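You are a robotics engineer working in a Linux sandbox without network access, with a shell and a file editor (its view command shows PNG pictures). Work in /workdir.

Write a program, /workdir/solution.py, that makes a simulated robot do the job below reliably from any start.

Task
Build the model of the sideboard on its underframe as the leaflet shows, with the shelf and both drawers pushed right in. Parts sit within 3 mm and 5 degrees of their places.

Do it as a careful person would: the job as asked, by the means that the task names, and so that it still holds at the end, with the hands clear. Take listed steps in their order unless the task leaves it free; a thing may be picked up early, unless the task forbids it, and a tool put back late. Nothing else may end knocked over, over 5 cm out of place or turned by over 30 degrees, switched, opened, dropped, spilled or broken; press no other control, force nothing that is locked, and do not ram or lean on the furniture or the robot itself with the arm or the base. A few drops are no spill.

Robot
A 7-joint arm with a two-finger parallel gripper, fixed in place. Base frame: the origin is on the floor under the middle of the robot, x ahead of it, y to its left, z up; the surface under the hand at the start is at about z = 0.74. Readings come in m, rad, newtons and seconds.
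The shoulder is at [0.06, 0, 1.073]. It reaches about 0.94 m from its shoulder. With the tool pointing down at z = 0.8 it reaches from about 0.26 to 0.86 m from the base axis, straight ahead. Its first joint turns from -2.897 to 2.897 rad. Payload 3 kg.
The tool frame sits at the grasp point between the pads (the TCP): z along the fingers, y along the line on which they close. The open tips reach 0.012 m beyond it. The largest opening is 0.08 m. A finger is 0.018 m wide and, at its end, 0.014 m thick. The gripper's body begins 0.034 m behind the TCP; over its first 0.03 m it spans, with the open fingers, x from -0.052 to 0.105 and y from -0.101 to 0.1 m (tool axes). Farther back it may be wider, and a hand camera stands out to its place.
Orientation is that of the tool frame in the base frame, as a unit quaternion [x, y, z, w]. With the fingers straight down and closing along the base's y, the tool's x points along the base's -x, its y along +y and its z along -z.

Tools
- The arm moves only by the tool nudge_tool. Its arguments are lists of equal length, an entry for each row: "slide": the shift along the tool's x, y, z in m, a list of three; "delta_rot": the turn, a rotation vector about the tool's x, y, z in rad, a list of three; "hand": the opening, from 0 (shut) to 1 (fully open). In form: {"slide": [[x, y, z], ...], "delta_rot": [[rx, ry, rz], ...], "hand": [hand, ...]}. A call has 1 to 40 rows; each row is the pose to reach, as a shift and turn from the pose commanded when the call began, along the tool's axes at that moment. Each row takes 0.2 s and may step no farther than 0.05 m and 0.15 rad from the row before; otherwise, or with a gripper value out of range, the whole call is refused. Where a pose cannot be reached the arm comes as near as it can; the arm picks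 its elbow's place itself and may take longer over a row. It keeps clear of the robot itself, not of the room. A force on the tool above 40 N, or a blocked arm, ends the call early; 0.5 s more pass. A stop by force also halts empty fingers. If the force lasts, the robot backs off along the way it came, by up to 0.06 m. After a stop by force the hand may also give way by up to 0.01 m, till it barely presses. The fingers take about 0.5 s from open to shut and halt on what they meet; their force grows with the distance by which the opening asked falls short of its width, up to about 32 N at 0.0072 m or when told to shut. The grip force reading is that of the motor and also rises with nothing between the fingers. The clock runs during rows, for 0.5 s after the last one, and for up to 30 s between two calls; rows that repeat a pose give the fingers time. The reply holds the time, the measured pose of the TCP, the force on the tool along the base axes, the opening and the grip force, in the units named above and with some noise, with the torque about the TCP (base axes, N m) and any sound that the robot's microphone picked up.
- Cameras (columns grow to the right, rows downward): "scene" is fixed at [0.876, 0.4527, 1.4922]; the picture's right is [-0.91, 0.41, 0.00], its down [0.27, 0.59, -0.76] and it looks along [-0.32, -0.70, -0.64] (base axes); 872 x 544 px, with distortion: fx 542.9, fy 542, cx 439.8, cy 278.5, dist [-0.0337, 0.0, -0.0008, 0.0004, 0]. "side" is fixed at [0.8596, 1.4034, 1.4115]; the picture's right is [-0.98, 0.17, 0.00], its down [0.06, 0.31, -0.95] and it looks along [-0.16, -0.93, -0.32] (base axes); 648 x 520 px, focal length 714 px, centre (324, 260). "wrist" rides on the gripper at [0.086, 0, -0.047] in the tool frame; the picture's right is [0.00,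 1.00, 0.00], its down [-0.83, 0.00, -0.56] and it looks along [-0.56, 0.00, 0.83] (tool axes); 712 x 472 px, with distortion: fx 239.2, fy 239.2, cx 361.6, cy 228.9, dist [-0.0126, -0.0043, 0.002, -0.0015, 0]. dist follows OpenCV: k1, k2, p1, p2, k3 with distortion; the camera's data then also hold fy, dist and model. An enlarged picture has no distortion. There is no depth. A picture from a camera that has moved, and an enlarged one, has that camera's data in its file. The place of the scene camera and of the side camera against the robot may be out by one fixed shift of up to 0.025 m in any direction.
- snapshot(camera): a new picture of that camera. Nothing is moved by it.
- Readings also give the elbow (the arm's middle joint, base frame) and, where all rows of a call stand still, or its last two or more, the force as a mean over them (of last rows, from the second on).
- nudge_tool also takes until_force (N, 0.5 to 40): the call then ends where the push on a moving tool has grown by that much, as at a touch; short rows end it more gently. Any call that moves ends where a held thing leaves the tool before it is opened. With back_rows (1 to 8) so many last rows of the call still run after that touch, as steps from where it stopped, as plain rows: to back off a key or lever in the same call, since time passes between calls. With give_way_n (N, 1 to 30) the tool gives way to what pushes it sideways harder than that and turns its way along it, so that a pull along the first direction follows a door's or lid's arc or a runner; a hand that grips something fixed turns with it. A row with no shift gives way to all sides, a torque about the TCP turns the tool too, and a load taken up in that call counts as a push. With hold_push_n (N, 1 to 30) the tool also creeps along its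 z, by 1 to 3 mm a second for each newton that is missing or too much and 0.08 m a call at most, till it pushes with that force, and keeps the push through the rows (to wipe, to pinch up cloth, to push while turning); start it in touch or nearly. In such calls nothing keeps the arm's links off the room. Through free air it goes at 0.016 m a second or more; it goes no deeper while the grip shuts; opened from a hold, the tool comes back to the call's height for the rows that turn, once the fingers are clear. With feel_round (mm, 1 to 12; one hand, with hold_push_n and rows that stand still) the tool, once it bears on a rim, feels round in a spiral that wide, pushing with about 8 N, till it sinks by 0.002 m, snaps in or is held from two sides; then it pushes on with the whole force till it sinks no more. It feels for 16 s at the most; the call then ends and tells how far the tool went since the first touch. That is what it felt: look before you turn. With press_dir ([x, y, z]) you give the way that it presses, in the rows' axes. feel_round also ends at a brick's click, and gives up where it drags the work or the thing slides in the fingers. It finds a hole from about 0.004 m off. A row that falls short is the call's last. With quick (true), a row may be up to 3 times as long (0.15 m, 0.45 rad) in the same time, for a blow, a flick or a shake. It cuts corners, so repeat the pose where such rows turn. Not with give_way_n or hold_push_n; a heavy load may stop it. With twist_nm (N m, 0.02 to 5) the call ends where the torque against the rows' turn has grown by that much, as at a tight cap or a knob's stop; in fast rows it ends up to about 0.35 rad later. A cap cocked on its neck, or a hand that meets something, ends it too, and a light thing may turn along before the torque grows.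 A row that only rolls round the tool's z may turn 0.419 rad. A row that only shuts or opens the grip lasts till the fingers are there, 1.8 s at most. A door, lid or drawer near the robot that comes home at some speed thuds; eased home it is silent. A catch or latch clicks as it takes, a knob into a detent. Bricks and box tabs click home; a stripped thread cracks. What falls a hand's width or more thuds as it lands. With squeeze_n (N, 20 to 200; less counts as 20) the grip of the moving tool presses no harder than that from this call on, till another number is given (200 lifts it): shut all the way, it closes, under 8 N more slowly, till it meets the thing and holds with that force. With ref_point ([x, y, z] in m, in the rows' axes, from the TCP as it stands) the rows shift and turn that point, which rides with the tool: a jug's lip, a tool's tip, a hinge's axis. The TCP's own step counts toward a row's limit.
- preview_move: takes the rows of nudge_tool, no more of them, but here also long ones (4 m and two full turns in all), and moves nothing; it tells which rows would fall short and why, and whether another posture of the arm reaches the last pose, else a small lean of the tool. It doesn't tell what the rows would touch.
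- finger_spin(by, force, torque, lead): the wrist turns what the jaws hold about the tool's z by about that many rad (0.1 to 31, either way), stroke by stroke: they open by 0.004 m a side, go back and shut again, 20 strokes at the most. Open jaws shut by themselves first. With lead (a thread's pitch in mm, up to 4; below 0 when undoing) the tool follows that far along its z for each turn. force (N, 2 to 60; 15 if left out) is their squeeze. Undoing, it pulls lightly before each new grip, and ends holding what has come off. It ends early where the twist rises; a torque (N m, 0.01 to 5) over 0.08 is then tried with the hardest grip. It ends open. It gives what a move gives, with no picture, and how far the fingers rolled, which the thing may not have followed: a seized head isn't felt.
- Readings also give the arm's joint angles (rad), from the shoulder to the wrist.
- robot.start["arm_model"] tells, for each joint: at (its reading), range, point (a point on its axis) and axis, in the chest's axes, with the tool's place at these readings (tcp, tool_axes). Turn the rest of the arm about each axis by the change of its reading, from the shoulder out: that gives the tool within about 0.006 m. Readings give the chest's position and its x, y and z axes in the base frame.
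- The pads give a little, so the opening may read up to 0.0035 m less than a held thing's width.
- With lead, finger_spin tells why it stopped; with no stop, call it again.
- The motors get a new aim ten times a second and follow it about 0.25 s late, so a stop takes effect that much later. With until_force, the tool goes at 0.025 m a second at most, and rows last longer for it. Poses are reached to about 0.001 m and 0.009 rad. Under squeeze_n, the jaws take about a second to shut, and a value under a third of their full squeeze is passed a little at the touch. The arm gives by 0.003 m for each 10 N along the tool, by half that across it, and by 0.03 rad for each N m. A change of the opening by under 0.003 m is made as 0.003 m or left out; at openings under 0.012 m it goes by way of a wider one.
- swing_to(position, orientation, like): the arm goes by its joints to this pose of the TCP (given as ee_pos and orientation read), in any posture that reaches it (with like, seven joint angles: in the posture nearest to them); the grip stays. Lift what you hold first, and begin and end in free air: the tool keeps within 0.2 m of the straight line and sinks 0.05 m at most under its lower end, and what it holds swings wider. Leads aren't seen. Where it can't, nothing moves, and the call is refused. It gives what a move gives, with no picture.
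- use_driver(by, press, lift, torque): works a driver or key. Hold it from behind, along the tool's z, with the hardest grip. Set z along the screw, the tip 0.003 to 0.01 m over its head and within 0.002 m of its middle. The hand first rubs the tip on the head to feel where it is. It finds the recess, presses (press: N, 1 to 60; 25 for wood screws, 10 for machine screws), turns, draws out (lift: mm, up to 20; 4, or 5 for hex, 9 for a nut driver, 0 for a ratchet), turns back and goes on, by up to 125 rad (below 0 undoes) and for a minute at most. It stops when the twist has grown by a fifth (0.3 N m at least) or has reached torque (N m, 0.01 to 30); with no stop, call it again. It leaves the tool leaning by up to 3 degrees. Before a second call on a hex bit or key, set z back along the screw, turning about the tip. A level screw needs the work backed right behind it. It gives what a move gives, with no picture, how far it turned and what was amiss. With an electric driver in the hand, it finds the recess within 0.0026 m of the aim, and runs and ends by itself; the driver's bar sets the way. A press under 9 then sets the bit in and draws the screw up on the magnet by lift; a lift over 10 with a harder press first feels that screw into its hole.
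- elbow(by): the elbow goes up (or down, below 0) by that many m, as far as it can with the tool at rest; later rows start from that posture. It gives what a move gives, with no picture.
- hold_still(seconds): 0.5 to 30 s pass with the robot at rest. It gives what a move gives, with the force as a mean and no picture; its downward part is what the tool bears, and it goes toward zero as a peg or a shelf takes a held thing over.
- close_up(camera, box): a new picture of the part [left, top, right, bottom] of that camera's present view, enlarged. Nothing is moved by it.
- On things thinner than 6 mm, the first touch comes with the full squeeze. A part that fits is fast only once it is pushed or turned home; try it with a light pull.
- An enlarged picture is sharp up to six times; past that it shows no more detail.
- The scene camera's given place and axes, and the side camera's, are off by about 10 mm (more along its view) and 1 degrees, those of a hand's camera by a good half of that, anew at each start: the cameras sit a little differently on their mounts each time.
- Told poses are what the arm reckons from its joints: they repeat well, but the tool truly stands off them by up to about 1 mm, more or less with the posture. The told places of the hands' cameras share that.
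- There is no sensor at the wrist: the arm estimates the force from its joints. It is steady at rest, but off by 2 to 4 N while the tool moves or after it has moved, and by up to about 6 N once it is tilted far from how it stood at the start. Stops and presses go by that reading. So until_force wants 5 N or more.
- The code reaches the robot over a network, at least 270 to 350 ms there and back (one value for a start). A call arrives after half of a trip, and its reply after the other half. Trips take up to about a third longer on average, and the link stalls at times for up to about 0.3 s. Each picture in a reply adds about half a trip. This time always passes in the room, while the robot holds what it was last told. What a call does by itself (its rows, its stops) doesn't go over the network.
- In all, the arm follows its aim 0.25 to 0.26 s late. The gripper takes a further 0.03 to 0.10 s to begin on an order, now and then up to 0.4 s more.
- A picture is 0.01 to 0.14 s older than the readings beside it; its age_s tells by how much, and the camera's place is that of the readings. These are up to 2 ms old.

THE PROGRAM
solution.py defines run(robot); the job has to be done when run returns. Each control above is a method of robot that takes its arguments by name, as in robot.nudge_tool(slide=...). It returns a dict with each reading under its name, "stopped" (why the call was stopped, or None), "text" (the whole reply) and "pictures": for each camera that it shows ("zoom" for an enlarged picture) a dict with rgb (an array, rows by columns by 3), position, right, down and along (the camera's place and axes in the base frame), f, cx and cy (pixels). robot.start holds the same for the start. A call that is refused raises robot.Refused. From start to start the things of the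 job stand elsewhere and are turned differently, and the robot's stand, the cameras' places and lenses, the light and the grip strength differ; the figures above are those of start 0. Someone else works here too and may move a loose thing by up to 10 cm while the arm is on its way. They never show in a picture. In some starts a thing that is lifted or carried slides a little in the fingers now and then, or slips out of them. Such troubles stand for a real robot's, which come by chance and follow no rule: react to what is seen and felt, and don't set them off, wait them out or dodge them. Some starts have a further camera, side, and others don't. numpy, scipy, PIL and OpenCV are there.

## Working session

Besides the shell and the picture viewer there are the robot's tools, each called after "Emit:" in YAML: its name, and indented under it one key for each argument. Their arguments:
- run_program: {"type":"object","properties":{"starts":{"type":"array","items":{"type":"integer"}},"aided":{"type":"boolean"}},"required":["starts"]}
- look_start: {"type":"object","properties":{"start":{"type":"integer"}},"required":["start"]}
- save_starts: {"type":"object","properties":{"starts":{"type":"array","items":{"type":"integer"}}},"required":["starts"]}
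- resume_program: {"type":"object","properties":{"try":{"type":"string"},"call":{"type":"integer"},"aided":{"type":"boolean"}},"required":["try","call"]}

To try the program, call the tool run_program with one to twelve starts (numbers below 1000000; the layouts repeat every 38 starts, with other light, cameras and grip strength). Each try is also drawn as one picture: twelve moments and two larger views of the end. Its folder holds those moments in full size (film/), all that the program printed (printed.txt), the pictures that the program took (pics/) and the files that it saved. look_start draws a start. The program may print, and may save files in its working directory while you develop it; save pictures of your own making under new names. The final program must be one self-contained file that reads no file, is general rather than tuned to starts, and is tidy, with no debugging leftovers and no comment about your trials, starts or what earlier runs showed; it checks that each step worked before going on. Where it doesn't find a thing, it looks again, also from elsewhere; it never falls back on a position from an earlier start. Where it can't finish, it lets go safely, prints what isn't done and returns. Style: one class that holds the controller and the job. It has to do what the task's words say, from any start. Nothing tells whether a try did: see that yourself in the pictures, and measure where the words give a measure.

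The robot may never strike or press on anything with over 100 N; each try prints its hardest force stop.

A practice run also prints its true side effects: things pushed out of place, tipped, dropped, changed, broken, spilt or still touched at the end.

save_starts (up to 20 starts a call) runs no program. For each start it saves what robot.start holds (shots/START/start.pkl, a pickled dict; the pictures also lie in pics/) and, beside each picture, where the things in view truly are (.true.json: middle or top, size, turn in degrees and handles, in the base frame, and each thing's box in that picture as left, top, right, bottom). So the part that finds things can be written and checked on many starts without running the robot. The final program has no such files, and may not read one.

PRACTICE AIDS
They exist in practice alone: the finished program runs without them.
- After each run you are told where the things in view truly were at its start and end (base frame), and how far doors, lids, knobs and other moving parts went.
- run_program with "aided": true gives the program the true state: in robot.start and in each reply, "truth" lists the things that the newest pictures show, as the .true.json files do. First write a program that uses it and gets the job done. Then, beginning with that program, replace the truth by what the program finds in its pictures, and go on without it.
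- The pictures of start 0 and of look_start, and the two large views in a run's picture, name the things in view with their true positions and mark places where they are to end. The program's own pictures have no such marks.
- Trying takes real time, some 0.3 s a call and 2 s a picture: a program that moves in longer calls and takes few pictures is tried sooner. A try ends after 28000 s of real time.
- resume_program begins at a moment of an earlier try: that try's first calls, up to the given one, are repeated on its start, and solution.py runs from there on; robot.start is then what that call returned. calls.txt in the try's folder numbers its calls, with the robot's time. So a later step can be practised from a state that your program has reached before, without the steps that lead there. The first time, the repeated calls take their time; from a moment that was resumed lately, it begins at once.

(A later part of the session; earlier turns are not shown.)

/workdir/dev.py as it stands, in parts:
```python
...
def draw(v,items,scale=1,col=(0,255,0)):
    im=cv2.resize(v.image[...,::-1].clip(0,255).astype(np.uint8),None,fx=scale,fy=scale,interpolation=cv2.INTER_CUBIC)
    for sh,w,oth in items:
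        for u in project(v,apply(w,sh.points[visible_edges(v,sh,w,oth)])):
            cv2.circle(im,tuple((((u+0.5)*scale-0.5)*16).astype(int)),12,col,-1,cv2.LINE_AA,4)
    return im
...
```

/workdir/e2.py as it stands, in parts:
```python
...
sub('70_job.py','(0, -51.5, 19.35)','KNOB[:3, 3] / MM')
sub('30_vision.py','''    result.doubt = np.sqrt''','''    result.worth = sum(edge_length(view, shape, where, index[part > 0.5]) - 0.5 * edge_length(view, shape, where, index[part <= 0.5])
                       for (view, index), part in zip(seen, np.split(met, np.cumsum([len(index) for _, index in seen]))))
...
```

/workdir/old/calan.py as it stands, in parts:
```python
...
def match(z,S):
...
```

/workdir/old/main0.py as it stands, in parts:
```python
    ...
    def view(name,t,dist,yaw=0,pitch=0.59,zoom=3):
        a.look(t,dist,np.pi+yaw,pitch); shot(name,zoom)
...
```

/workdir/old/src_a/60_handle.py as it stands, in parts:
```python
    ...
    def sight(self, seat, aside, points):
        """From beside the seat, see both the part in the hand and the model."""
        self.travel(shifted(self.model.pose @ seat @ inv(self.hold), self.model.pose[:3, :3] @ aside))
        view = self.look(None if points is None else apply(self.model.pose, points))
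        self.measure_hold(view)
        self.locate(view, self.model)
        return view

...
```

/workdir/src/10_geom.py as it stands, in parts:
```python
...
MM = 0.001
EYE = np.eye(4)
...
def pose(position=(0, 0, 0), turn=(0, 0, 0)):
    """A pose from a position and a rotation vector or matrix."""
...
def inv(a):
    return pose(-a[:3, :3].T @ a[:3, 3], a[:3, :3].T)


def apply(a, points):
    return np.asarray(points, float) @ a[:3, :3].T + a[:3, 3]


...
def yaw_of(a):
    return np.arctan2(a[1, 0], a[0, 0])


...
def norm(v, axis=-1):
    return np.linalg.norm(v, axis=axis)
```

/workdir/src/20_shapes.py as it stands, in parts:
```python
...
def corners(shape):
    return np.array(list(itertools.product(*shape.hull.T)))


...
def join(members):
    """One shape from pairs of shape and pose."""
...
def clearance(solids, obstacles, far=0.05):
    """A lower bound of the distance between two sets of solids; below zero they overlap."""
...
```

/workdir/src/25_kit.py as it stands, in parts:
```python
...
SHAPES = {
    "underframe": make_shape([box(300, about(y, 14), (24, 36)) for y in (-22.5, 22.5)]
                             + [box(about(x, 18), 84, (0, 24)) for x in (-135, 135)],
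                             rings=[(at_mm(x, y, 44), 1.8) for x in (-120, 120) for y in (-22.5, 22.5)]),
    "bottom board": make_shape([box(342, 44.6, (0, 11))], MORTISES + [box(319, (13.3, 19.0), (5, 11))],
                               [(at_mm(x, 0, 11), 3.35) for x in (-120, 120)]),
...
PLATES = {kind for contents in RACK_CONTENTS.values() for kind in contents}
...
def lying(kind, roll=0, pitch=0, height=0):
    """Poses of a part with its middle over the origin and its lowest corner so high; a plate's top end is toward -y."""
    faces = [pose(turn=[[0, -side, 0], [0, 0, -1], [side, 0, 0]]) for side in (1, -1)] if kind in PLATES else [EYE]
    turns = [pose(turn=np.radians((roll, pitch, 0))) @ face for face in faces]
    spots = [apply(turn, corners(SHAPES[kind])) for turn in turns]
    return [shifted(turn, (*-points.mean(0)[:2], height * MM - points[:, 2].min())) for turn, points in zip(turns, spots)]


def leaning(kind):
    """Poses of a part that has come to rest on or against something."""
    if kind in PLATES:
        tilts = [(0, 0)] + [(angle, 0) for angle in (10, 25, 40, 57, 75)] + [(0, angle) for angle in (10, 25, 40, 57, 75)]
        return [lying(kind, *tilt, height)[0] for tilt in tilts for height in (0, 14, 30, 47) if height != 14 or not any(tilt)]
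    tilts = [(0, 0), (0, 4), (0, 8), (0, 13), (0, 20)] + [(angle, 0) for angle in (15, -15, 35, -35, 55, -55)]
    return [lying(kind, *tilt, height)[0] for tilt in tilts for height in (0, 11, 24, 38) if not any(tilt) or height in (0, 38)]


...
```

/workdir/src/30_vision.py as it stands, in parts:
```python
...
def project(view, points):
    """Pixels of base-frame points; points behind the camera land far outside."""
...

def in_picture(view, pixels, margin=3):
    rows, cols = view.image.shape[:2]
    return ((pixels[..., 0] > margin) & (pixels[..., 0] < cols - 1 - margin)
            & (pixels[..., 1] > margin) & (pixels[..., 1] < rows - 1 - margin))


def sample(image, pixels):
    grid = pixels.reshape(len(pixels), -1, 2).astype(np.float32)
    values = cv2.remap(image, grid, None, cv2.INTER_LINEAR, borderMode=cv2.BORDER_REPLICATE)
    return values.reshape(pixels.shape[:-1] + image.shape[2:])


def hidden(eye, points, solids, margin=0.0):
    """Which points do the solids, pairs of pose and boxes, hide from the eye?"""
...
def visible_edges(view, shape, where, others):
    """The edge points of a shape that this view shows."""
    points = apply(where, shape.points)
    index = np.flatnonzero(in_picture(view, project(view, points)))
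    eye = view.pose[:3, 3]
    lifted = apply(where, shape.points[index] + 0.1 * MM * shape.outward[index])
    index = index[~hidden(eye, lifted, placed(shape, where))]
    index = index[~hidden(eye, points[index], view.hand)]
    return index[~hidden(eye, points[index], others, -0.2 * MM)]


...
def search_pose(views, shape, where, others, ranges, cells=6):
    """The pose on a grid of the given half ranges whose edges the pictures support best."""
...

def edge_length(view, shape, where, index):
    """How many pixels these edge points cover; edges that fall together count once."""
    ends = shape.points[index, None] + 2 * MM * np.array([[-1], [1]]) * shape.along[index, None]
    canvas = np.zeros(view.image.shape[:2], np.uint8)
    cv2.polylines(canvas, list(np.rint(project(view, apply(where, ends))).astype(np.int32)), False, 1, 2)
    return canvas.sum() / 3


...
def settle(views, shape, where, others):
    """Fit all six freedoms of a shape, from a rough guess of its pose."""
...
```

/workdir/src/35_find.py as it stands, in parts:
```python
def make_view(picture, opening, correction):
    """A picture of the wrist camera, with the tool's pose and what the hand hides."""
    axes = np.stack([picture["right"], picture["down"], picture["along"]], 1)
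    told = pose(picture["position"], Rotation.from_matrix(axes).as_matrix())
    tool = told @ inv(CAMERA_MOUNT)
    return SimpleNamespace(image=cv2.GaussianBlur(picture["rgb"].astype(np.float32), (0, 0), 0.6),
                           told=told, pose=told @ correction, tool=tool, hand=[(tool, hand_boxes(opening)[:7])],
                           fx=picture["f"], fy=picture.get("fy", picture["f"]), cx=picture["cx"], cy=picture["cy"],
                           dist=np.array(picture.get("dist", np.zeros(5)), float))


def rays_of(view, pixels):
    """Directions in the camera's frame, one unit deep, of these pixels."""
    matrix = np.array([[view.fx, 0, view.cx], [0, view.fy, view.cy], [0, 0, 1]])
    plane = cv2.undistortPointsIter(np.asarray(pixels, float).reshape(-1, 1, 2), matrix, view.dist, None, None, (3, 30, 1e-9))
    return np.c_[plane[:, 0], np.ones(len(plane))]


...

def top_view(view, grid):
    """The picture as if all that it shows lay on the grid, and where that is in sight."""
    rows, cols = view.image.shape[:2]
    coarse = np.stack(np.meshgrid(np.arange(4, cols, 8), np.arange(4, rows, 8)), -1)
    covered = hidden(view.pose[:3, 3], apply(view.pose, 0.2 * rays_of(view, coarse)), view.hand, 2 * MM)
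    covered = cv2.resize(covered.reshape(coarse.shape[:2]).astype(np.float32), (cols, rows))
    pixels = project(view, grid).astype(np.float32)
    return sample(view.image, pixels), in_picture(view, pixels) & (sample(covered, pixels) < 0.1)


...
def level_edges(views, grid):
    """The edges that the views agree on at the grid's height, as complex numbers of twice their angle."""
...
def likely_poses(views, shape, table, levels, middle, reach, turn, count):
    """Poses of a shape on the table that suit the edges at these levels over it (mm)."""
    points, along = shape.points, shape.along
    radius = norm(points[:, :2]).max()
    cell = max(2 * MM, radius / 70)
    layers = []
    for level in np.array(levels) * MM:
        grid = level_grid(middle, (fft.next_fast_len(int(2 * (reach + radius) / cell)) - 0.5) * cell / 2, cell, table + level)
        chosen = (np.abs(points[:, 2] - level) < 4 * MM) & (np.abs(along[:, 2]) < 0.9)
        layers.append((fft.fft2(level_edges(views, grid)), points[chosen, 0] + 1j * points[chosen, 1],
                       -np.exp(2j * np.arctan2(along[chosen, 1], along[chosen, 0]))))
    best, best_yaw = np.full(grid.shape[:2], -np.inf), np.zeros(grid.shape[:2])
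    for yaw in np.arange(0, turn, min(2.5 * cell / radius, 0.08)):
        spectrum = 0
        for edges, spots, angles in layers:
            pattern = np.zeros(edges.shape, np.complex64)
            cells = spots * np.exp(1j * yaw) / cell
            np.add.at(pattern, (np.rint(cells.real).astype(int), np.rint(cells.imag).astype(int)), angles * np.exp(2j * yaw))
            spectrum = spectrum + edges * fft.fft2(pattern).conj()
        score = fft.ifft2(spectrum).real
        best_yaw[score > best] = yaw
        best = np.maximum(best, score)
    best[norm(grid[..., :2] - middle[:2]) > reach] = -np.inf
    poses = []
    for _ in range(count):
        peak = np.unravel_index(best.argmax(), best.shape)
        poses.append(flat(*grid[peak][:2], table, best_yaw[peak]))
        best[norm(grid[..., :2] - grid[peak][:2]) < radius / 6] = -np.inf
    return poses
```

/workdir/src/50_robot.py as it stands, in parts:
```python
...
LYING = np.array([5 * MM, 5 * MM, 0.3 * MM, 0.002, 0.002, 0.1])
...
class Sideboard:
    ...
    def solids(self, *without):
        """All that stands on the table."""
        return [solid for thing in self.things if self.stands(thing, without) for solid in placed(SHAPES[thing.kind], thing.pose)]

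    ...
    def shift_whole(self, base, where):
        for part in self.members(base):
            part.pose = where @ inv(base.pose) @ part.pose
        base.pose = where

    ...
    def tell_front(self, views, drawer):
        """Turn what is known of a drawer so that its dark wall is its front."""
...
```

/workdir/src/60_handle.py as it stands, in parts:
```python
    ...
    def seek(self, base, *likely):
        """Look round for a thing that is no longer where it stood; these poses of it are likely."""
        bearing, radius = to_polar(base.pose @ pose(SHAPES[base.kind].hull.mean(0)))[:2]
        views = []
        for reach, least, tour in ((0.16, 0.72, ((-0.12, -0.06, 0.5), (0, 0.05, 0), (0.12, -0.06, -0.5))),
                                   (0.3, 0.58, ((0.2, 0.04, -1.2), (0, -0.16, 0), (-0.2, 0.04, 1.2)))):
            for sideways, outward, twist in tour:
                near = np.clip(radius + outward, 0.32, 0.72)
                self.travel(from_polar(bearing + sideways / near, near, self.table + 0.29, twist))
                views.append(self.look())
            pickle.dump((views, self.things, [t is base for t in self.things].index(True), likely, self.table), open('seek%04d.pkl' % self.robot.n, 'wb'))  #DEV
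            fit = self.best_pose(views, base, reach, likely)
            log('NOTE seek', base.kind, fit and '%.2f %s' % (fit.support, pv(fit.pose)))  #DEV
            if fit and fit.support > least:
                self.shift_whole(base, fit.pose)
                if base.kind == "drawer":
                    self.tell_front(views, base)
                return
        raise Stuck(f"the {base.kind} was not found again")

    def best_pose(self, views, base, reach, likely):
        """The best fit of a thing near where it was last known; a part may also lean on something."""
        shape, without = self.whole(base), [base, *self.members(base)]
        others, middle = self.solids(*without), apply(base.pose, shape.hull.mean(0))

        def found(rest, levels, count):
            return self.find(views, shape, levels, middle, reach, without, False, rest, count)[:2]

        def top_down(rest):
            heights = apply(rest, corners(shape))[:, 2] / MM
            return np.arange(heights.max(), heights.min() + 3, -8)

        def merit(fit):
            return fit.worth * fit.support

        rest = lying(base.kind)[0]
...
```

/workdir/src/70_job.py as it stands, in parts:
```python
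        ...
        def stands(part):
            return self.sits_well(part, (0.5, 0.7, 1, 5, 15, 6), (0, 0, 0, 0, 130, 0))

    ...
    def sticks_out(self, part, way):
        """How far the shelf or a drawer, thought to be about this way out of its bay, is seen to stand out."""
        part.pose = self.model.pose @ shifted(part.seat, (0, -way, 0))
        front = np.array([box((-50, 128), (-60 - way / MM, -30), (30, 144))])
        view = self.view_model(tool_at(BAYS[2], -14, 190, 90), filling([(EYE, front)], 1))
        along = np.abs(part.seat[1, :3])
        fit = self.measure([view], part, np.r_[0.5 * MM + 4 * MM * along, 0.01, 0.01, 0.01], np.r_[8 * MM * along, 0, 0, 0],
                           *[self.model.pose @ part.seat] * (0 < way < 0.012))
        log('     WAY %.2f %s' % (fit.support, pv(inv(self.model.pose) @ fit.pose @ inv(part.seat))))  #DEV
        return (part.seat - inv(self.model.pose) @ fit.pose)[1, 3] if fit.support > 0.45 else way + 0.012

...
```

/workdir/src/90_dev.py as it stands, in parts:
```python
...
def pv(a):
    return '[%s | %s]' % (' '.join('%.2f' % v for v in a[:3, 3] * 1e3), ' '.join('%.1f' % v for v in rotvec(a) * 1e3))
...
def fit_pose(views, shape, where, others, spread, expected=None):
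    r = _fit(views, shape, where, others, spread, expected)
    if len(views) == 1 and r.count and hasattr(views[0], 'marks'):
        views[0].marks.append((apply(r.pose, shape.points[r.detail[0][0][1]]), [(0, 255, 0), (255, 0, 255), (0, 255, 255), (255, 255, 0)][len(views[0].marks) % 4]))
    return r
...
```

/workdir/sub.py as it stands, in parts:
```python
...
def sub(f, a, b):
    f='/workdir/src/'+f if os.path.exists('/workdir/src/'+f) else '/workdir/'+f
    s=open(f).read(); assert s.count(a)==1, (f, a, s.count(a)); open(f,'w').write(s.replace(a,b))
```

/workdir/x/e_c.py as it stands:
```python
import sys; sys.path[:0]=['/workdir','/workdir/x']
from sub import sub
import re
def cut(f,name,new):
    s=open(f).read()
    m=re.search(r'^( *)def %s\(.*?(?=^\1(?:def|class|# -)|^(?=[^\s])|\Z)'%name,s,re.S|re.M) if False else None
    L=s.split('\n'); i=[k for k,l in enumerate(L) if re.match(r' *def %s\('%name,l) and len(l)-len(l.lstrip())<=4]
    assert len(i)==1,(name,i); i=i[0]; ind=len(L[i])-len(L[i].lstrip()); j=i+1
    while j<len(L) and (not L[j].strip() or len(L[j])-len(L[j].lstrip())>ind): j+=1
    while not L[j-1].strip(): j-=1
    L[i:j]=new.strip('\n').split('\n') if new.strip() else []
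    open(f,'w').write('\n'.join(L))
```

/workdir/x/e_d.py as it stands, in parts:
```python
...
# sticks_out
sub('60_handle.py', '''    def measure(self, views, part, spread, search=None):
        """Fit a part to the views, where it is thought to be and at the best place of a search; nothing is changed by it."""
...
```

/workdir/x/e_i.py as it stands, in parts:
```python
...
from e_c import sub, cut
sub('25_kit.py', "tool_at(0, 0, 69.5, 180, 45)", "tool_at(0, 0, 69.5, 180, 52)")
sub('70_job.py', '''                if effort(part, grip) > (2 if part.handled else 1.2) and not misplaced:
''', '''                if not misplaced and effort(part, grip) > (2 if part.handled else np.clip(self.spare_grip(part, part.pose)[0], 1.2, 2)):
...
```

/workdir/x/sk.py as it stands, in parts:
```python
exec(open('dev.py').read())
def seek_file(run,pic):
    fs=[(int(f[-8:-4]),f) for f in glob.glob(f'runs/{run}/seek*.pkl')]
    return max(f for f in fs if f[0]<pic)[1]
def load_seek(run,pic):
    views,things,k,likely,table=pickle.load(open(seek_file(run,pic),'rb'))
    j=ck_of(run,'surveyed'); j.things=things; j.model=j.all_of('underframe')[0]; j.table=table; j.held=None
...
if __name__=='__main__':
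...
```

View /tmp/m.png

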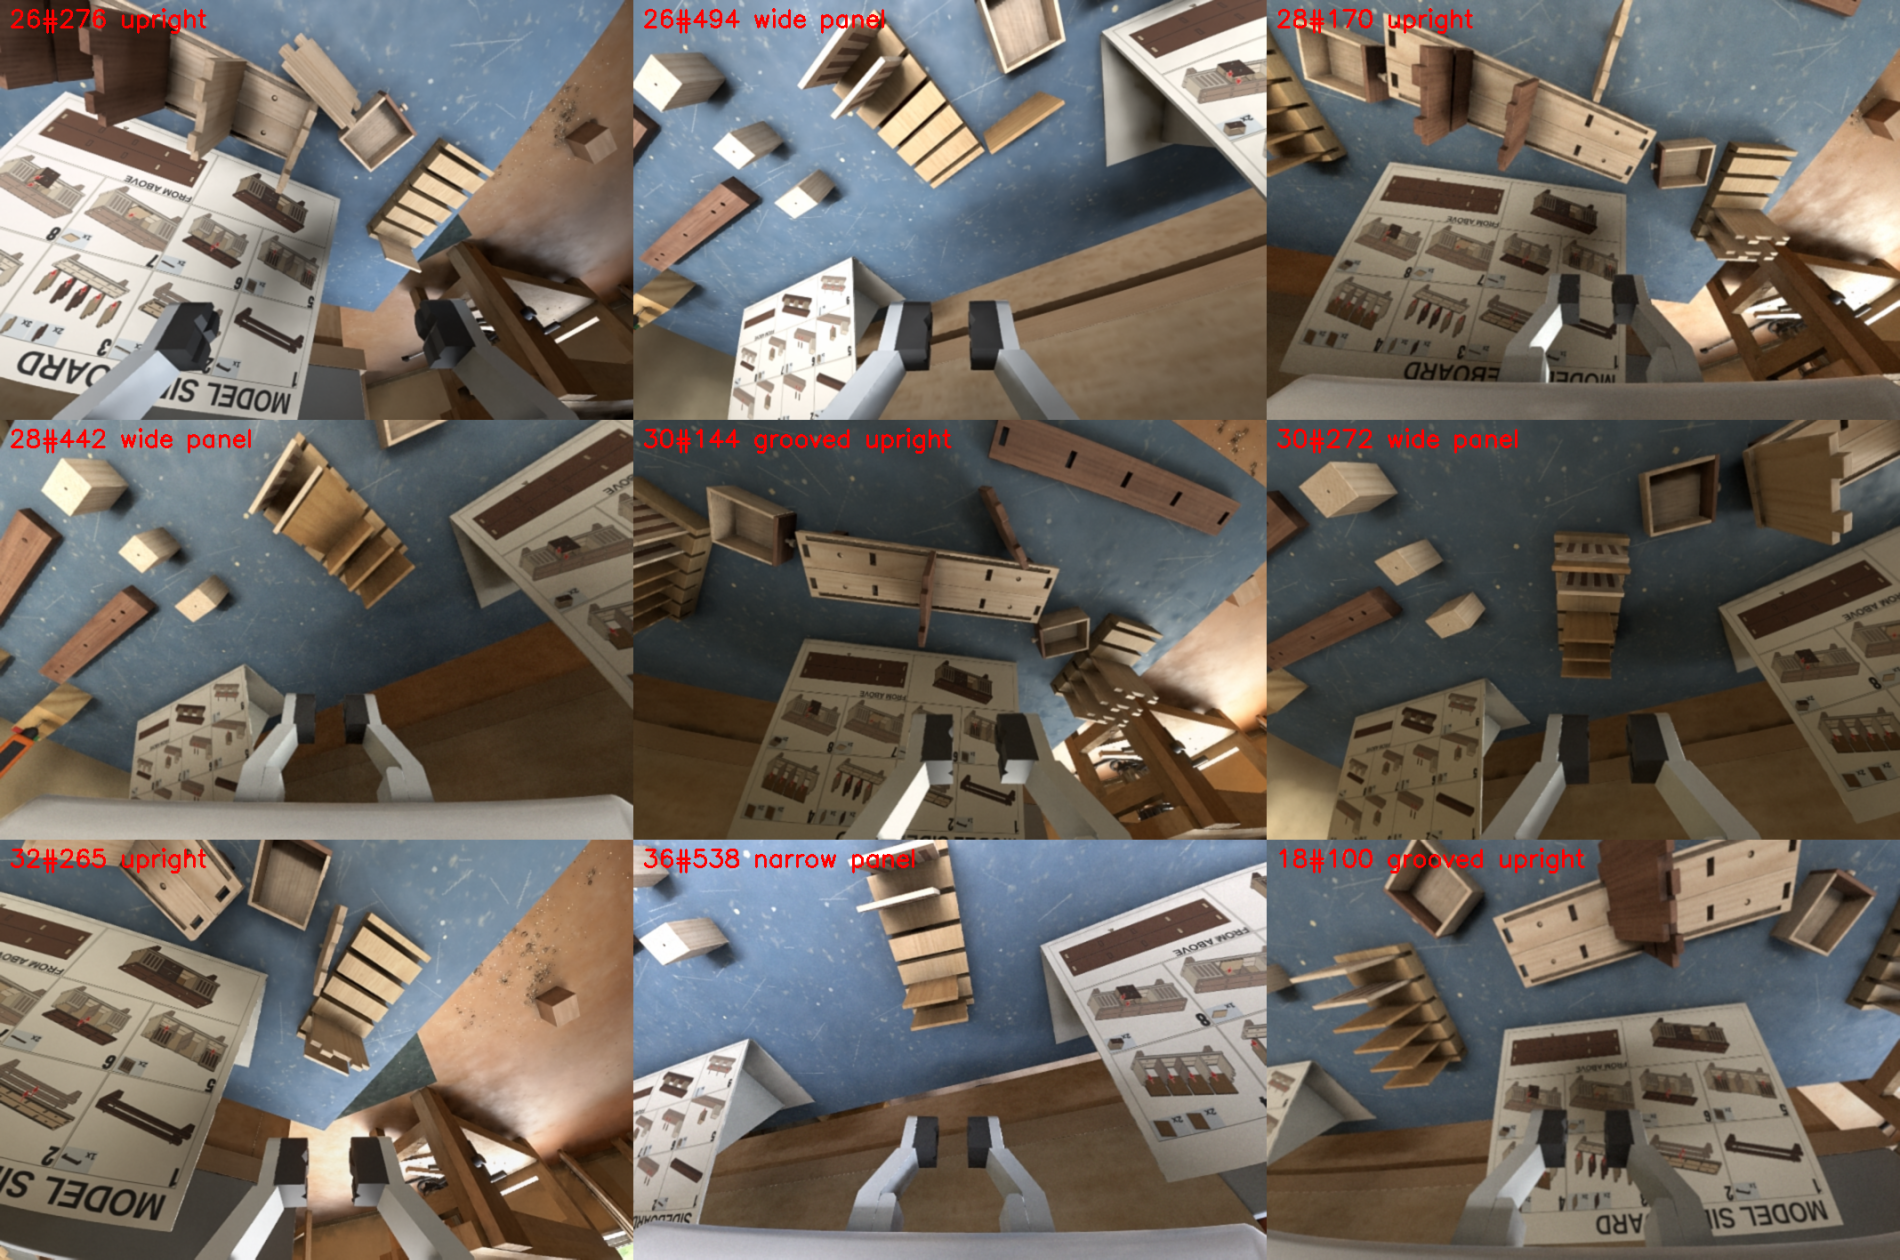

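```bash
cd /workdir; cat > /tmp/e1.py <<'EOF'
import sys; sys.path[:0]=['/workdir','/workdir/x']
from e_c import sub, cut
sub('70_job.py',"*[self.model.pose @ part.seat] * (0 < way < 0.012))","*[self.model.pose @ part.seat] * bool(0 < way < 0.012))")
sub('30_vision.py','''    index = np.flatnonzero(in_picture(view, project(view, points)))
''','''    index = np.flatnonzero(in_picture(view, project(view, points)))
''')
cut('src/30_vision.py','in_picture','''
def in_picture(view, pixels, margin=3):
    rows, cols = view.image.shape[:2]
    inside = (pixels[..., 0] > margin) & (pixels[..., 0] < cols - 1 - margin) & (pixels[..., 1] > margin) & (pixels[..., 1] < rows - 1 - margin)
    return inside if view.ignored is None else inside & (sample(view.ignored, pixels) == 0)
''')
cut('src/30_vision.py','edge_length','''
def drawn(view, shape, where, index, thickness):
    """A picture of these edge points of a shape."""
    ends = shape.points[index, None] + 2 * MM * np.array([[-1], [1]]) * shape.along[index, None]
    canvas = np.zeros(view.image.shape[:2], np.uint8)
    return cv2.polylines(canvas, list(np.rint(project(view, apply(where, ends))).astype(np.int32)), False, 1, thickness)


def edge_length(view, shape, where, index):
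    """How many pixels these edge points cover; edges that fall together count once."""
    return drawn(view, shape, where, index, 2).sum() / 3


def ignoring(view, shape):
    """The view without the edges that this shape, in the base frame, accounts for."""
    return SimpleNamespace(**{**vars(view), "ignored": drawn(view, shape, EYE, visible_edges(view, shape, EYE, []), 2)})
''')
sub('35_find.py','''dist=np.array(picture.get("dist", np.zeros(5)), float))''','''dist=np.array(picture.get("dist", np.zeros(5)), float), ignored=None)''')
sub('35_find.py','''        chosen = (np.abs(points[:, 2] - level) < 4 * MM) & (np.abs(along[:, 2]) < 0.9)
        layers.append((fft.fft2(level_edges(views, grid)), points[chosen, 0] + 1j * points[chosen, 1],
                       -np.exp(2j * np.arctan2(along[chosen, 1], along[chosen, 0]))))
''','''        chosen = (np.abs(points[:, 2] - level) < 4 * MM) & (np.abs(along[:, 2]) < 0.9)
        if chosen.any():
            layers.append((fft.fft2(level_edges(views, grid)), points[chosen, 0] + 1j * points[chosen, 1],
                           -np.exp(2j * np.arctan2(along[chosen, 1], along[chosen, 0]))))
''')
sub('25_kit.py','''        tilts = [(0, 0)] + [(angle, 0) for angle in (10, 25, 40, 57, 75)] + [(0, angle) for angle in (10, 25, 40, 57, 75)]
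''','''        tilts = [(0, 0)] + [tilt for angle in (10, 25, 40, 57, 73, 90) for tilt in ((-angle, 0), (0, angle))]
''')
sub('60_handle.py','''        others, middle = self.solids(*without), apply(base.pose, shape.hull.mean(0))

''','''        others, middle = self.solids(*without), apply(base.pose, shape.hull.mean(0))
        known = join([(SHAPES[thing.kind], thing.pose) for thing in self.things if self.stands(thing, without)])
        views = [ignoring(view, known) for view in views]

''')
sub('60_handle.py','''            return np.arange(heights.max(), heights.min() + 3, -8)''','''            return np.arange(heights.max(), heights.min() + (3 if np.ptp(heights) < 60 else -4), -8)''')
EOF
python3 /tmp/e1.py
cat > x/sk_all.py <<'EOF'
exec(open('x/sk.py').read().split("if __name__")[0])
import re
from multiprocessing import Pool
log=lambda *a:None
def cases(prefix='031'):
    out=[]
    for d in sorted(glob.glob(f'runs/{prefix}_*')):
        run=d.split('/')[1]; old=None
        for l in open(d+'/log.txt'):
            m=re.match(r'NOTE seek ([a-z ]*) (\S+) \[(.*) \| (.*)\]',l)
            if m: old=(m.group(1),float(m.group(2)),pose(np.array(m.group(3).split(),float)*MM,np.array(m.group(4).split(),float)*MM))
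            m=re.search(r'NOTE true .*miss (\S+) tilt (\S+) z \[(\S+), (\S+)\] at \[(.*)\] r (\S+) pic (\d+)',l)
            if m and old: out.append((run,int(m.group(7)),old,float(m.group(1)),m.group(2))); old=None
    return out
def fix(views):
    for v in views: v.ignored=None
    return views
def one(c):
    run,pic,old,miss,tilt=c
    j,views,part,likely=load_seek(run,pic); fix(views); t=time.time()
    if hasattr(j,'free_seats') and part.kind in PLATES: likely=list(likely)+[b.pose@s for b,s in j.free_seats(part.kind) if norm((b.pose@s-part.pose)[:2,3])<0.08]
    f=j.best_pose(views[:3],part,0.16,likely); n=3
    if len(views)>3 and not (f and f.support>0.72): f=j.best_pose(views,part,0.3,likely); n=6
    sh=SHAPES[part.kind]; c0=apply(old[2],sh.hull.mean(0))
    if f is None: return '%s#%d %s NONE'%(run[9:],pic,part.kind),True,None
    d=norm(apply(f.pose,sh.hull.mean(0))-c0)/MM; z=(apply(f.pose,corners(sh))[:,2]-j.table)/MM
    odd=miss>6 or d>4 or f.support<0.73
    return '%s#%d %s old %.2f miss %.0f t%s | new n%d/%d %.2f w%.0f moved %.0f z %.0f-%.0f up %.2f %.0fs'%(run[9:],pic,part.kind,old[1],miss,tilt,n,len(views),f.support,f.worth,d,z.min(),z.max(),f.pose[2,2],time.time()-t),odd,f.pose
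if __name__=='__main__':
    cs=cases(sys.argv[2] if len(sys.argv)>2 else '031')
    if sys.argv[1]=='bad': cs=[c for c in cs if c[3]>6 and 'rack' not in c[2][0] or c[2][1]<0.73]
    elif sys.argv[1]!='all': cs=[c for c in cs if '%s#%d'%(c[0][9:],c[1]) in sys.argv[1].split(',')]
    res={}
    with Pool(2) as p:
        for c,(txt,odd,w) in zip(cs,p.imap(one,cs)):
            res[c[0],c[1]]=w
            if odd or sys.argv[1]!='all': print(txt,flush=True)
    pickle.dump(res,open('/tmp/seekres.pkl','wb')); print(len(cs))
EOF
OMP_NUM_THREADS=1 timeout 560 python3 x/sk_all.py bad
```

```text
18#100 grooved upright old 0.54 miss 103 t23 | new n6/6 0.75 w167 moved 245 z 33-47 up 0.01 90s
18#346 narrow panel old 0.90 miss 121 t90 | new n3/3 0.91 w467 moved 122 z -1-35 up 0.00 1s
26#276 upright old 0.58 miss 63 t0 | new n3/6 0.82 w1015 moved 301 z -1-85 up 0.00 20s
26#293 upright old 0.65 miss 58 t0 | new n6/6 0.82 w1448 moved 292 z -1-85 up 0.00 82s
26#312 upright old 0.55 miss 70 t0 | new n3/6 0.76 w618 moved 67 z 36-143 up 1.00 19s
26#494 wide panel old 0.72 miss 108 t90 | new n3/3 0.75 w824 moved 108 z 0-77 up 0.00 14s
27#161 underframe NONE
28#170 upright old 0.63 miss 64 t0 | new n3/6 0.76 w908 moved 220 z 0-107 up 1.00 21s
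28#193 upright old 0.61 miss 3 t0 | new n3/6 0.73 w333 moved 124 z 37-144 up 1.00 20s
28#210 upright old 0.61 miss 64 t0 | new n3/6 0.76 w793 moved 223 z 0-107 up 1.00 20s
28#271 upright old 0.63 miss 4 t0 | new n6/6 0.78 w1918 moved 4 z 0-107 up 1.00 85s
28#288 upright old 0.59 miss 65 t0 | new n3/6 0.76 w781 moved 224 z 0-107 up 1.00 19s
28#442 wide panel old 0.79 miss 185 t0 | new n6/6 0.63 w554 moved 256 z 35-105 up 0.71 62s
28#794 wide panel old 0.65 miss 3 t90 | new n3/6 0.82 w457 moved 209 z -0-52 up 0.14 14s
30#144 grooved upright old 0.55 miss 143 t0 | new n6/6 0.45 w272 moved 205 z 34-141 up 0.91 96s
30#272 wide panel old 0.68 miss 143 t3 | new n3/6 0.93 w477 moved 140 z 29-123 up 1.00 15s
32#265 upright old 0.78 miss 64 t180 | new n3/6 0.73 w806 moved 176 z 0-107 up 1.00 22s
32#360 underframe NONE
32#377 underframe NONE
36#538 narrow panel old 0.80 miss 50 t2 | new n3/3 0.80 w385 moved 49 z 7-102 up 1.00 15s
37#250 upright old 0.61 miss 5 t0 | new n3/6 0.79 w734 moved 6 z -0-107 up 1.00 22s
21
```

```bash
cd /workdir; cat > x/sk_show.py <<'EOF'
exec(open('x/sk.py').read().split("if __name__")[0])
res=pickle.load(open('/tmp/seekres.pkl','rb')); ims=[]
for c in sys.argv[1].split(','):
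    s,pic=c.split('#'); run=(sys.argv[2] if len(sys.argv)>2 else '031')+'_start'+s; j,views,part,likely=load_seek(run,int(pic))
    for V in views[:3]:
        V.ignored=None; w=res.get((run,int(pic)))
        im=draw(V,[(SHAPES[part.kind],w,j.solids(part))] if w is not None else [])
        u=project(V,apply(part.pose,SHAPES[part.kind].hull.mean(0))); cv2.circle(im,tuple(u.astype(int)),5,(255,0,255),2)
        cv2.putText(im,c+' '+part.kind,(10,30),0,.9,(0,0,255),2); ims.append(im)
m=np.vstack([np.hstack(ims[k:k+3]) for k in range(0,len(ims),3)]); sc=min(1,1900/m.shape[1])
cv2.imwrite('/tmp/m.png',cv2.resize(m,None,fx=sc,fy=sc,interpolation=cv2.INTER_AREA))
EOF
python3 x/sk_show.py 30#144,28#442,18#100
```

```text
(no output)
```

View /tmp/m.png

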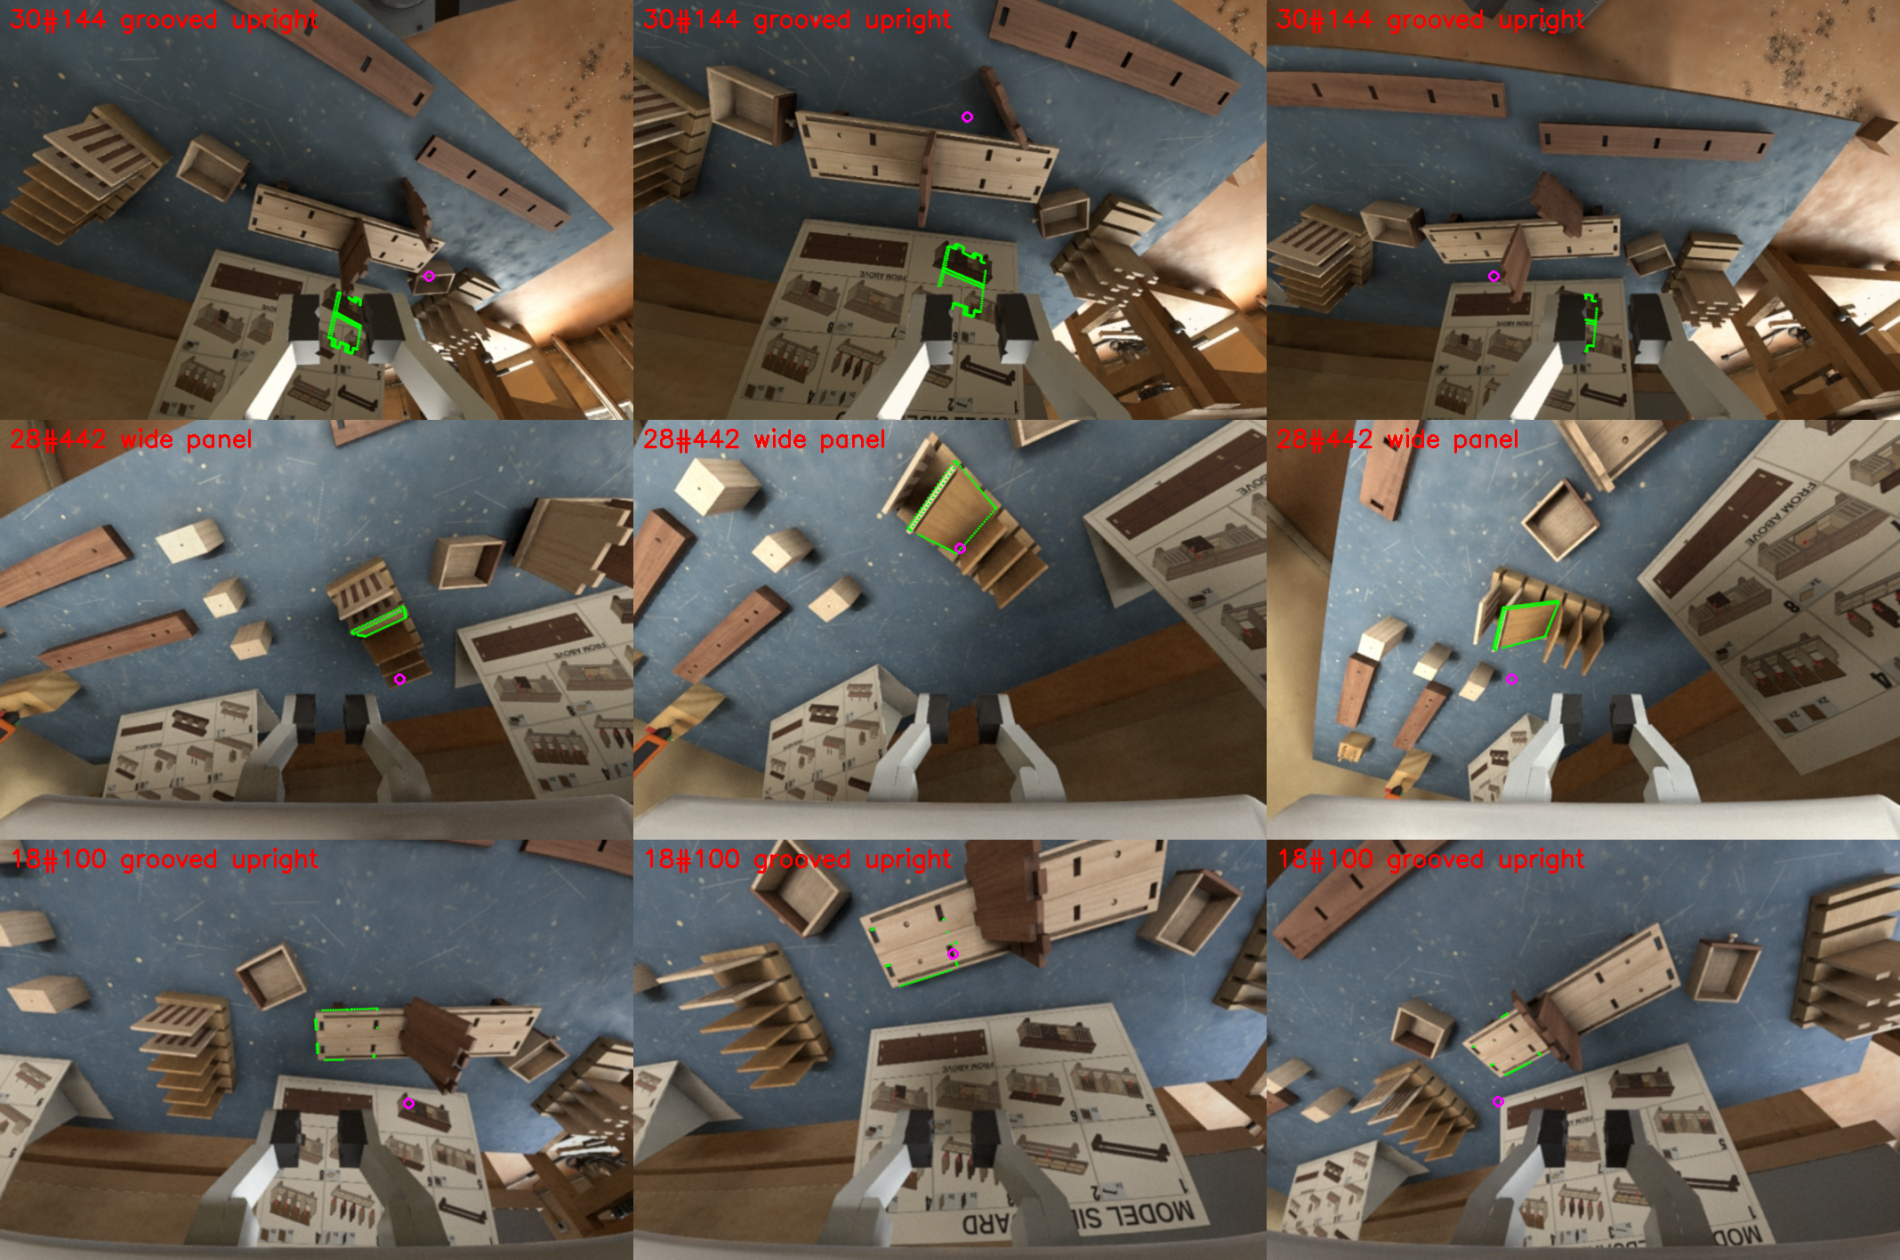

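```bash
cd /workdir; cat > /tmp/e1.py <<'EOF'
import sys; sys.path[:0]=['/workdir','/workdir/x']
from e_c import sub, cut
cut('src/30_vision.py','ignoring','')
s=open('src/30_vision.py').read().replace('\n\n\n\n\n','\n\n\n'); open('src/30_vision.py','w').write(s)
cut('src/35_find.py','top_view','''
def covered(view, solids, depth):
    """A picture of where these solids are in sight within this depth."""
    rows, cols = view.image.shape[:2]
    coarse = np.stack(np.meshgrid(np.arange(4, cols, 8), np.arange(4, rows, 8)), -1)
    found = hidden(view.pose[:3, 3], apply(view.pose, depth * rays_of(view, coarse)), solids, 2 * MM)
    return cv2.resize(found.reshape(coarse.shape[:2]).astype(np.float32), (cols, rows))


def ignoring(view, shape, printed):
    """The view without the edges of a shape in the base frame, and without the faces of the printed solids."""
    ignored = drawn(view, shape, EYE, visible_edges(view, shape, EYE, []), 2) + (covered(view, printed, 2.0) > 0.1)
    return SimpleNamespace(**{**vars(view), "ignored": ignored})


def top_view(view, grid):
    """The picture as if all that it shows lay on the grid, and where that is in sight."""
    pixels = project(view, grid).astype(np.float32)
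    return sample(view.image, pixels), in_picture(view, pixels) & (sample(covered(view, view.hand, 0.2), pixels) < 0.1)
''')
sub('60_handle.py','''        views = [ignoring(view, known) for view in views]
''','''        views = [ignoring(view, known, self.solids(*(thing for thing in self.things if thing.kind != "leaflet"), base)) for view in views]
''')
EOF
python3 /tmp/e1.py
OMP_NUM_THREADS=1 timeout 560 python3 x/sk_all.py 30#144,18#100,28#193,26#312,26#293,28#271,28#442
```

```text
18#100 grooved upright old 0.54 miss 103 t23 | new n6/6 0.75 w167 moved 245 z 33-47 up 0.01 92s
26#293 upright old 0.65 miss 58 t0 | new n3/6 0.86 w112 moved 125 z 36-144 up 1.00 21s
26#312 upright old 0.55 miss 70 t0 | new n6/6 0.54 w545 moved 4 z 38-49 up 0.03 83s
28#193 upright old 0.61 miss 3 t0 | new n6/6 0.79 w1919 moved 4 z 0-107 up 1.00 86s
28#271 upright old 0.63 miss 4 t0 | new n6/6 0.78 w1918 moved 4 z 0-107 up 1.00 88s
28#442 wide panel old 0.79 miss 185 t0 | new n6/6 0.63 w554 moved 256 z 35-105 up 0.71 61s
30#144 grooved upright old 0.55 miss 143 t0 | new n6/6 0.57 w224 moved 250 z 33-53 up 0.10 89s
7
```

```bash
cd /workdir; cat > /tmp/t.py <<'EOF'
exec(open('x/sk.py').read().split("if __name__")[0])
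j,views,part,likely=load_seek('031_start30',144)
for v in views: v.ignored=None
shape=SHAPES[part.kind]; others=j.solids(part); middle=apply(part.pose,shape.hull.mean(0))
known=join([(SHAPES[t.kind],t.pose) for t in j.things if t is not part])
vs=[ignoring(v,known,j.solids(*(t for t in j.things if t.kind!='leaflet'))) for v in views]
rest=lying(part.kind,-90,0,0)[0]; print(rest.round(3))
h=apply(rest,corners(shape))[:,2]/MM; lv=np.arange(h.max(),h.min()-4,-8)
for n in (3,6):
  for g in likely_poses(vs[:n],join([(shape,rest)]),j.table,lv,middle,0.16,2*np.pi,12):
    resting=join([(shape,rest)])
    g2=search_pose(vs[:n],resting,g,others,(5*MM,5*MM,0,0,0,0.04),4); f=fit_pose(vs[:n],resting,g2,others,LYING); s=settle(vs[:n],shape,f.pose@rest,others)
    print(n,(apply(inv(j.model.pose),g[:3,3])/MM).round(),'%.2f'%yaw_of(inv(j.model.pose)@g),'%.2f w%.0f'%(f.support,f.worth),'settled %.2f w%.0f'%(s.support,s.worth), 'free %.0f'%(clearance([(g@rest,shape.hull[None])],others)/MM))
cv2.imwrite('/tmp/m.png',np.hstack([np.uint8(v.image[...,::-1].clip(0,255)*(v.ignored==0)[...,None]) for v in vs[:2]]))
EOF
python3 /tmp/t.py
```

```text
[[ 0. -1.  0.  0.]
 [ 1.  0. -0.  0.]
 [ 0.  0.  1.  0.]
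 [ 0.  0.  0.  1.]]
3 [-78. -87.  -0.] 2.28 0.65 w742 settled 0.66 w742 free 6
3 [-139. -199.   -1.] -0.08 0.34 w47 settled 0.34 w16 free 6
3 [-121. -201.   -1.] -0.08 0.40 w102 settled 0.36 w195 free 6
3 [-111. -201.   -1.] -0.08 0.32 w146 settled 0.27 w31 free 5
3 [-149. -199.   -1.] -0.08 0.33 w32 settled 0.28 w3 free 6
3 [-129. -199.   -1.] -0.08 0.32 w64 settled 0.36 w133 free 5
3 [-135. -206.   -1.] 3.00 0.26 w-40 settled 0.27 w68 free 11
3 [-102. -203.   -1.] -0.08 0.37 w56 settled 0.49 w63 free 6
3 [-145. -205.   -1.] 3.00 0.29 w-41 settled 0.24 w9 free 11
3 [-116. -208.   -1.] 3.00 0.30 w-38 settled 0.29 w97 free 11
3 [-126. -207.   -1.] 3.00 0.32 w-31 settled 0.29 w12 free 12
3 [ -94. -205.   -1.] -0.08 0.36 w72 settled 0.34 w134 free 7
6 [-78. -87.  -0.] 2.28 0.72 w1499 settled 0.72 w1505 free 6
6 [-143. -200.   -1.] -0.08 0.22 w-124 settled 0.29 w13 free 7
6 [-154. -195.   -1.] -0.00 0.26 w-124 settled 0.25 w-58 free -1
6 [-125. -202.   -1.] -0.08 0.23 w-104 settled 0.35 w-205 free 7
6 [-135. -201.   -1.] -0.08 0.23 w-119 settled 0.31 w179 free 7
6 [-115. -202.   -1.] -0.08 0.21 w-204 settled 0.27 w-94 free 6
6 [-105. -202.   -1.] -0.08 0.21 w-170 settled 0.24 w-134 free 6
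6 [-138. -193.   -1.] -0.16 0.23 w-204 settled 0.29 w-119 free -2
6 [-141. -207.   -1.] 3.08 0.25 w-166 settled 0.33 w5 free 13
6 [ -97. -204.   -1.] -0.08 0.25 w3 settled 0.29 w51 free 6
6 [-131. -208.   -1.] 3.08 0.22 w-202 settled 0.25 w23 free 13
6 [-130. -195.   -1.] -0.16 0.23 w-207 settled 0.23 w-202 free -1
```

View /tmp/m.png

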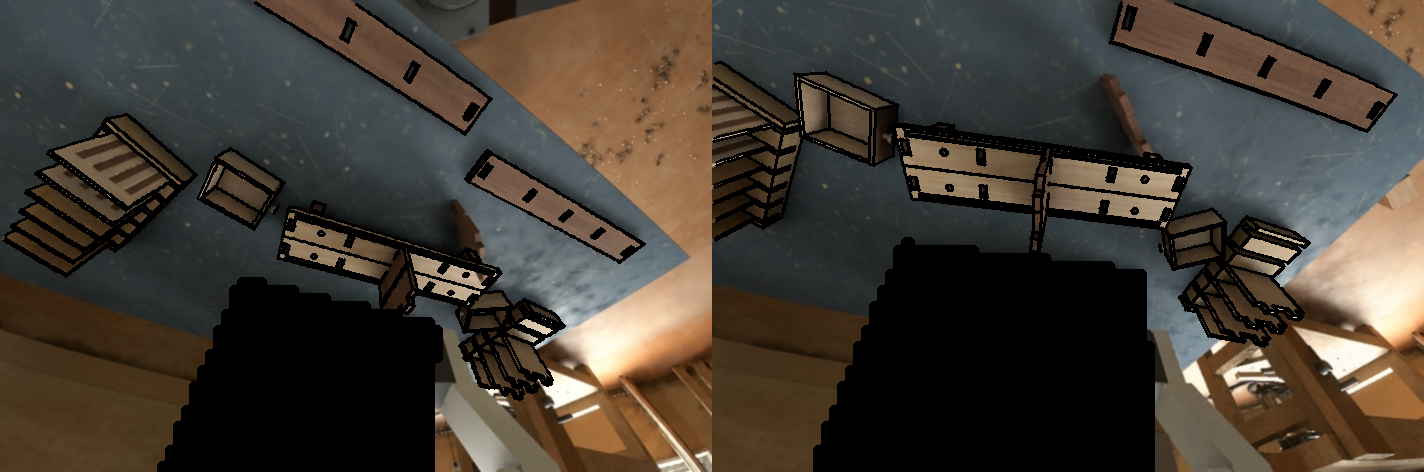

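```bash
cd /workdir; cat > /tmp/e1.py <<'EOF'
import sys; sys.path[:0]=['/workdir','/workdir/x']
from e_c import sub, cut
sub('35_find.py',"< radius / 6] = -np.inf","< max(radius / 6, 0.02)] = -np.inf")
sub('60_handle.py','''            if fit and fit.support > least:
                self.shift_whole(base, fit.pose)
                if base.kind == "drawer":
                    self.tell_front(views, base)
                return
''','''            if fit and fit.support > least and fit.worth > 350:
                self.shift_whole(base, fit.pose)
                if base.kind == "drawer":
                    self.tell_front(views, base)
                return
            likely += (fit.pose,) if fit else ()
''')
sub('60_handle.py','''fit and '%.2f %s' % (fit.support, pv(fit.pose)))  #DEV''','''fit and '%.2f %s w%.0f' % (fit.support, pv(fit.pose), fit.worth))  #DEV''')
EOF
python3 /tmp/e1.py
sed -i 's/    if len(views)>3 and not (f and f.support>0.72): f=j.best_pose(views,part,0.3,likely); n=6/    if len(views)>3 and not (f and f.support>0.72 and f.worth>350): f=j.best_pose(views,part,0.3,list(likely)+([f.pose] if f else [])); n=6/; s/odd=miss>6 or d>4 or f.support<0.73/odd=miss>6 or d>4 or f.support<0.73 or f.worth<450/' x/sk_all.py
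OMP_NUM_THREADS=1 timeout 570 python3 x/sk_all.py all > /tmp/all.txt 2>&1; cat /tmp/all.txt
```

```text
18#100 grooved upright old 0.54 miss 103 t23 | new n6/6 0.75 w167 moved 245 z 33-47 up 0.01 85s
18#320 narrow panel old 0.82 miss 1 t90 | new n3/3 0.81 w356 moved 1 z 30-39 up 0.02 13s
18#346 narrow panel old 0.90 miss 121 t90 | new n3/3 0.91 w467 moved 122 z -1-35 up 0.00 1s
26#276 upright old 0.58 miss 63 t0 | new n3/6 0.82 w1015 moved 301 z -1-85 up 0.00 19s
26#293 upright old 0.65 miss 58 t0 | new n6/6 0.97 w404 moved 125 z 36-144 up 1.00 20s
26#312 upright old 0.55 miss 70 t0 | new n3/6 0.84 w463 moved 135 z 35-143 up 1.00 18s
26#494 wide panel old 0.72 miss 108 t90 | new n3/3 0.75 w824 moved 108 z 0-77 up 0.00 13s
26#623 panel rack old 0.81 miss 256 t0 | new n3/3 0.81 w5270 moved 0 z -1-30 up 1.00 1s
26#1260 top board old 0.91 miss 0 t180 | new n3/3 0.72 w1127 moved 3 z -9-26 up 0.91 22s
27#161 underframe NONE
28#170 upright old 0.63 miss 64 t0 | new n3/6 0.76 w908 moved 220 z 0-107 up 1.00 18s
28#193 upright old 0.61 miss 3 t0 | new n3/6 0.83 w389 moved 181 z 36-144 up 1.00 17s
28#210 upright old 0.61 miss 64 t0 | new n3/6 0.76 w793 moved 223 z 0-107 up 1.00 17s
28#271 upright old 0.63 miss 4 t0 | new n6/6 0.91 w676 moved 128 z 36-144 up 1.00 18s
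28#288 upright old 0.59 miss 65 t0 | new n3/6 0.76 w781 moved 224 z 0-107 up 1.00 17s
28#442 wide panel old 0.79 miss 185 t0 | new n6/6 0.91 w473 moved 278 z 8-102 up 1.00 13s
28#659 narrow panel old 0.98 miss 2 t90 | new n3/3 0.99 w246 moved 0 z 0-5 up 0.00 11s
28#672 narrow panel old 0.98 miss 1 t90 | new n3/3 0.99 w324 moved 0 z 0-5 up 0.00 1s
28#794 wide panel old 0.65 miss 3 t90 | new n3/6 0.82 w457 moved 209 z -0-52 up 0.14 13s
30#144 grooved upright old 0.55 miss 143 t0 | new n6/6 0.74 w1650 moved 94 z -0-107 up 1.00 84s
30#272 wide panel old 0.68 miss 143 t3 | new n3/6 0.93 w477 moved 140 z 29-123 up 1.00 12s
30#457 panel rack old 0.80 miss 291 t18 | new n3/3 0.80 w4490 moved 0 z -0-30 up 1.00 1s
30#467 panel rack old 0.79 miss 291 t17 | new n3/3 0.79 w4414 moved 0 z -1-30 up 1.00 1s
30#477 panel rack old 0.79 miss 292 t17 | new n3/3 0.79 w4401 moved 0 z -1-30 up 1.00 1s
30#488 panel rack old 0.78 miss 291 t17 | new n3/3 0.79 w4408 moved 0 z -1-30 up 1.00 1s
30#498 panel rack old 0.78 miss 291 t18 | new n3/3 0.78 w4405 moved 0 z -0-30 up 1.00 1s
30#508 panel rack old 0.77 miss 292 t18 | new n3/3 0.77 w4314 moved 0 z -1-30 up 1.00 1s
32#265 upright old 0.78 miss 64 t180 | new n3/6 0.73 w806 moved 176 z 0-107 up 1.00 19s
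32#360 underframe NONE
32#377 underframe NONE
33#535 narrow panel old 0.86 miss 1 t0 | new n3/3 0.89 w433 moved 0 z 7-102 up 1.00 0s
33#614 wide panel old 0.94 miss 2 t90 | new n3/6 0.80 w475 moved 171 z 29-35 up 0.01 13s
36#402 wide panel old 0.94 miss 1 t90 | new n3/3 0.94 w411 moved 0 z -0-5 up 0.00 0s
36#538 narrow panel old 0.80 miss 50 t2 | new n3/3 0.80 w385 moved 49 z 7-102 up 1.00 12s
37#250 upright old 0.61 miss 5 t0 | new n3/6 0.79 w734 moved 6 z -0-107 up 1.00 20s
151
```

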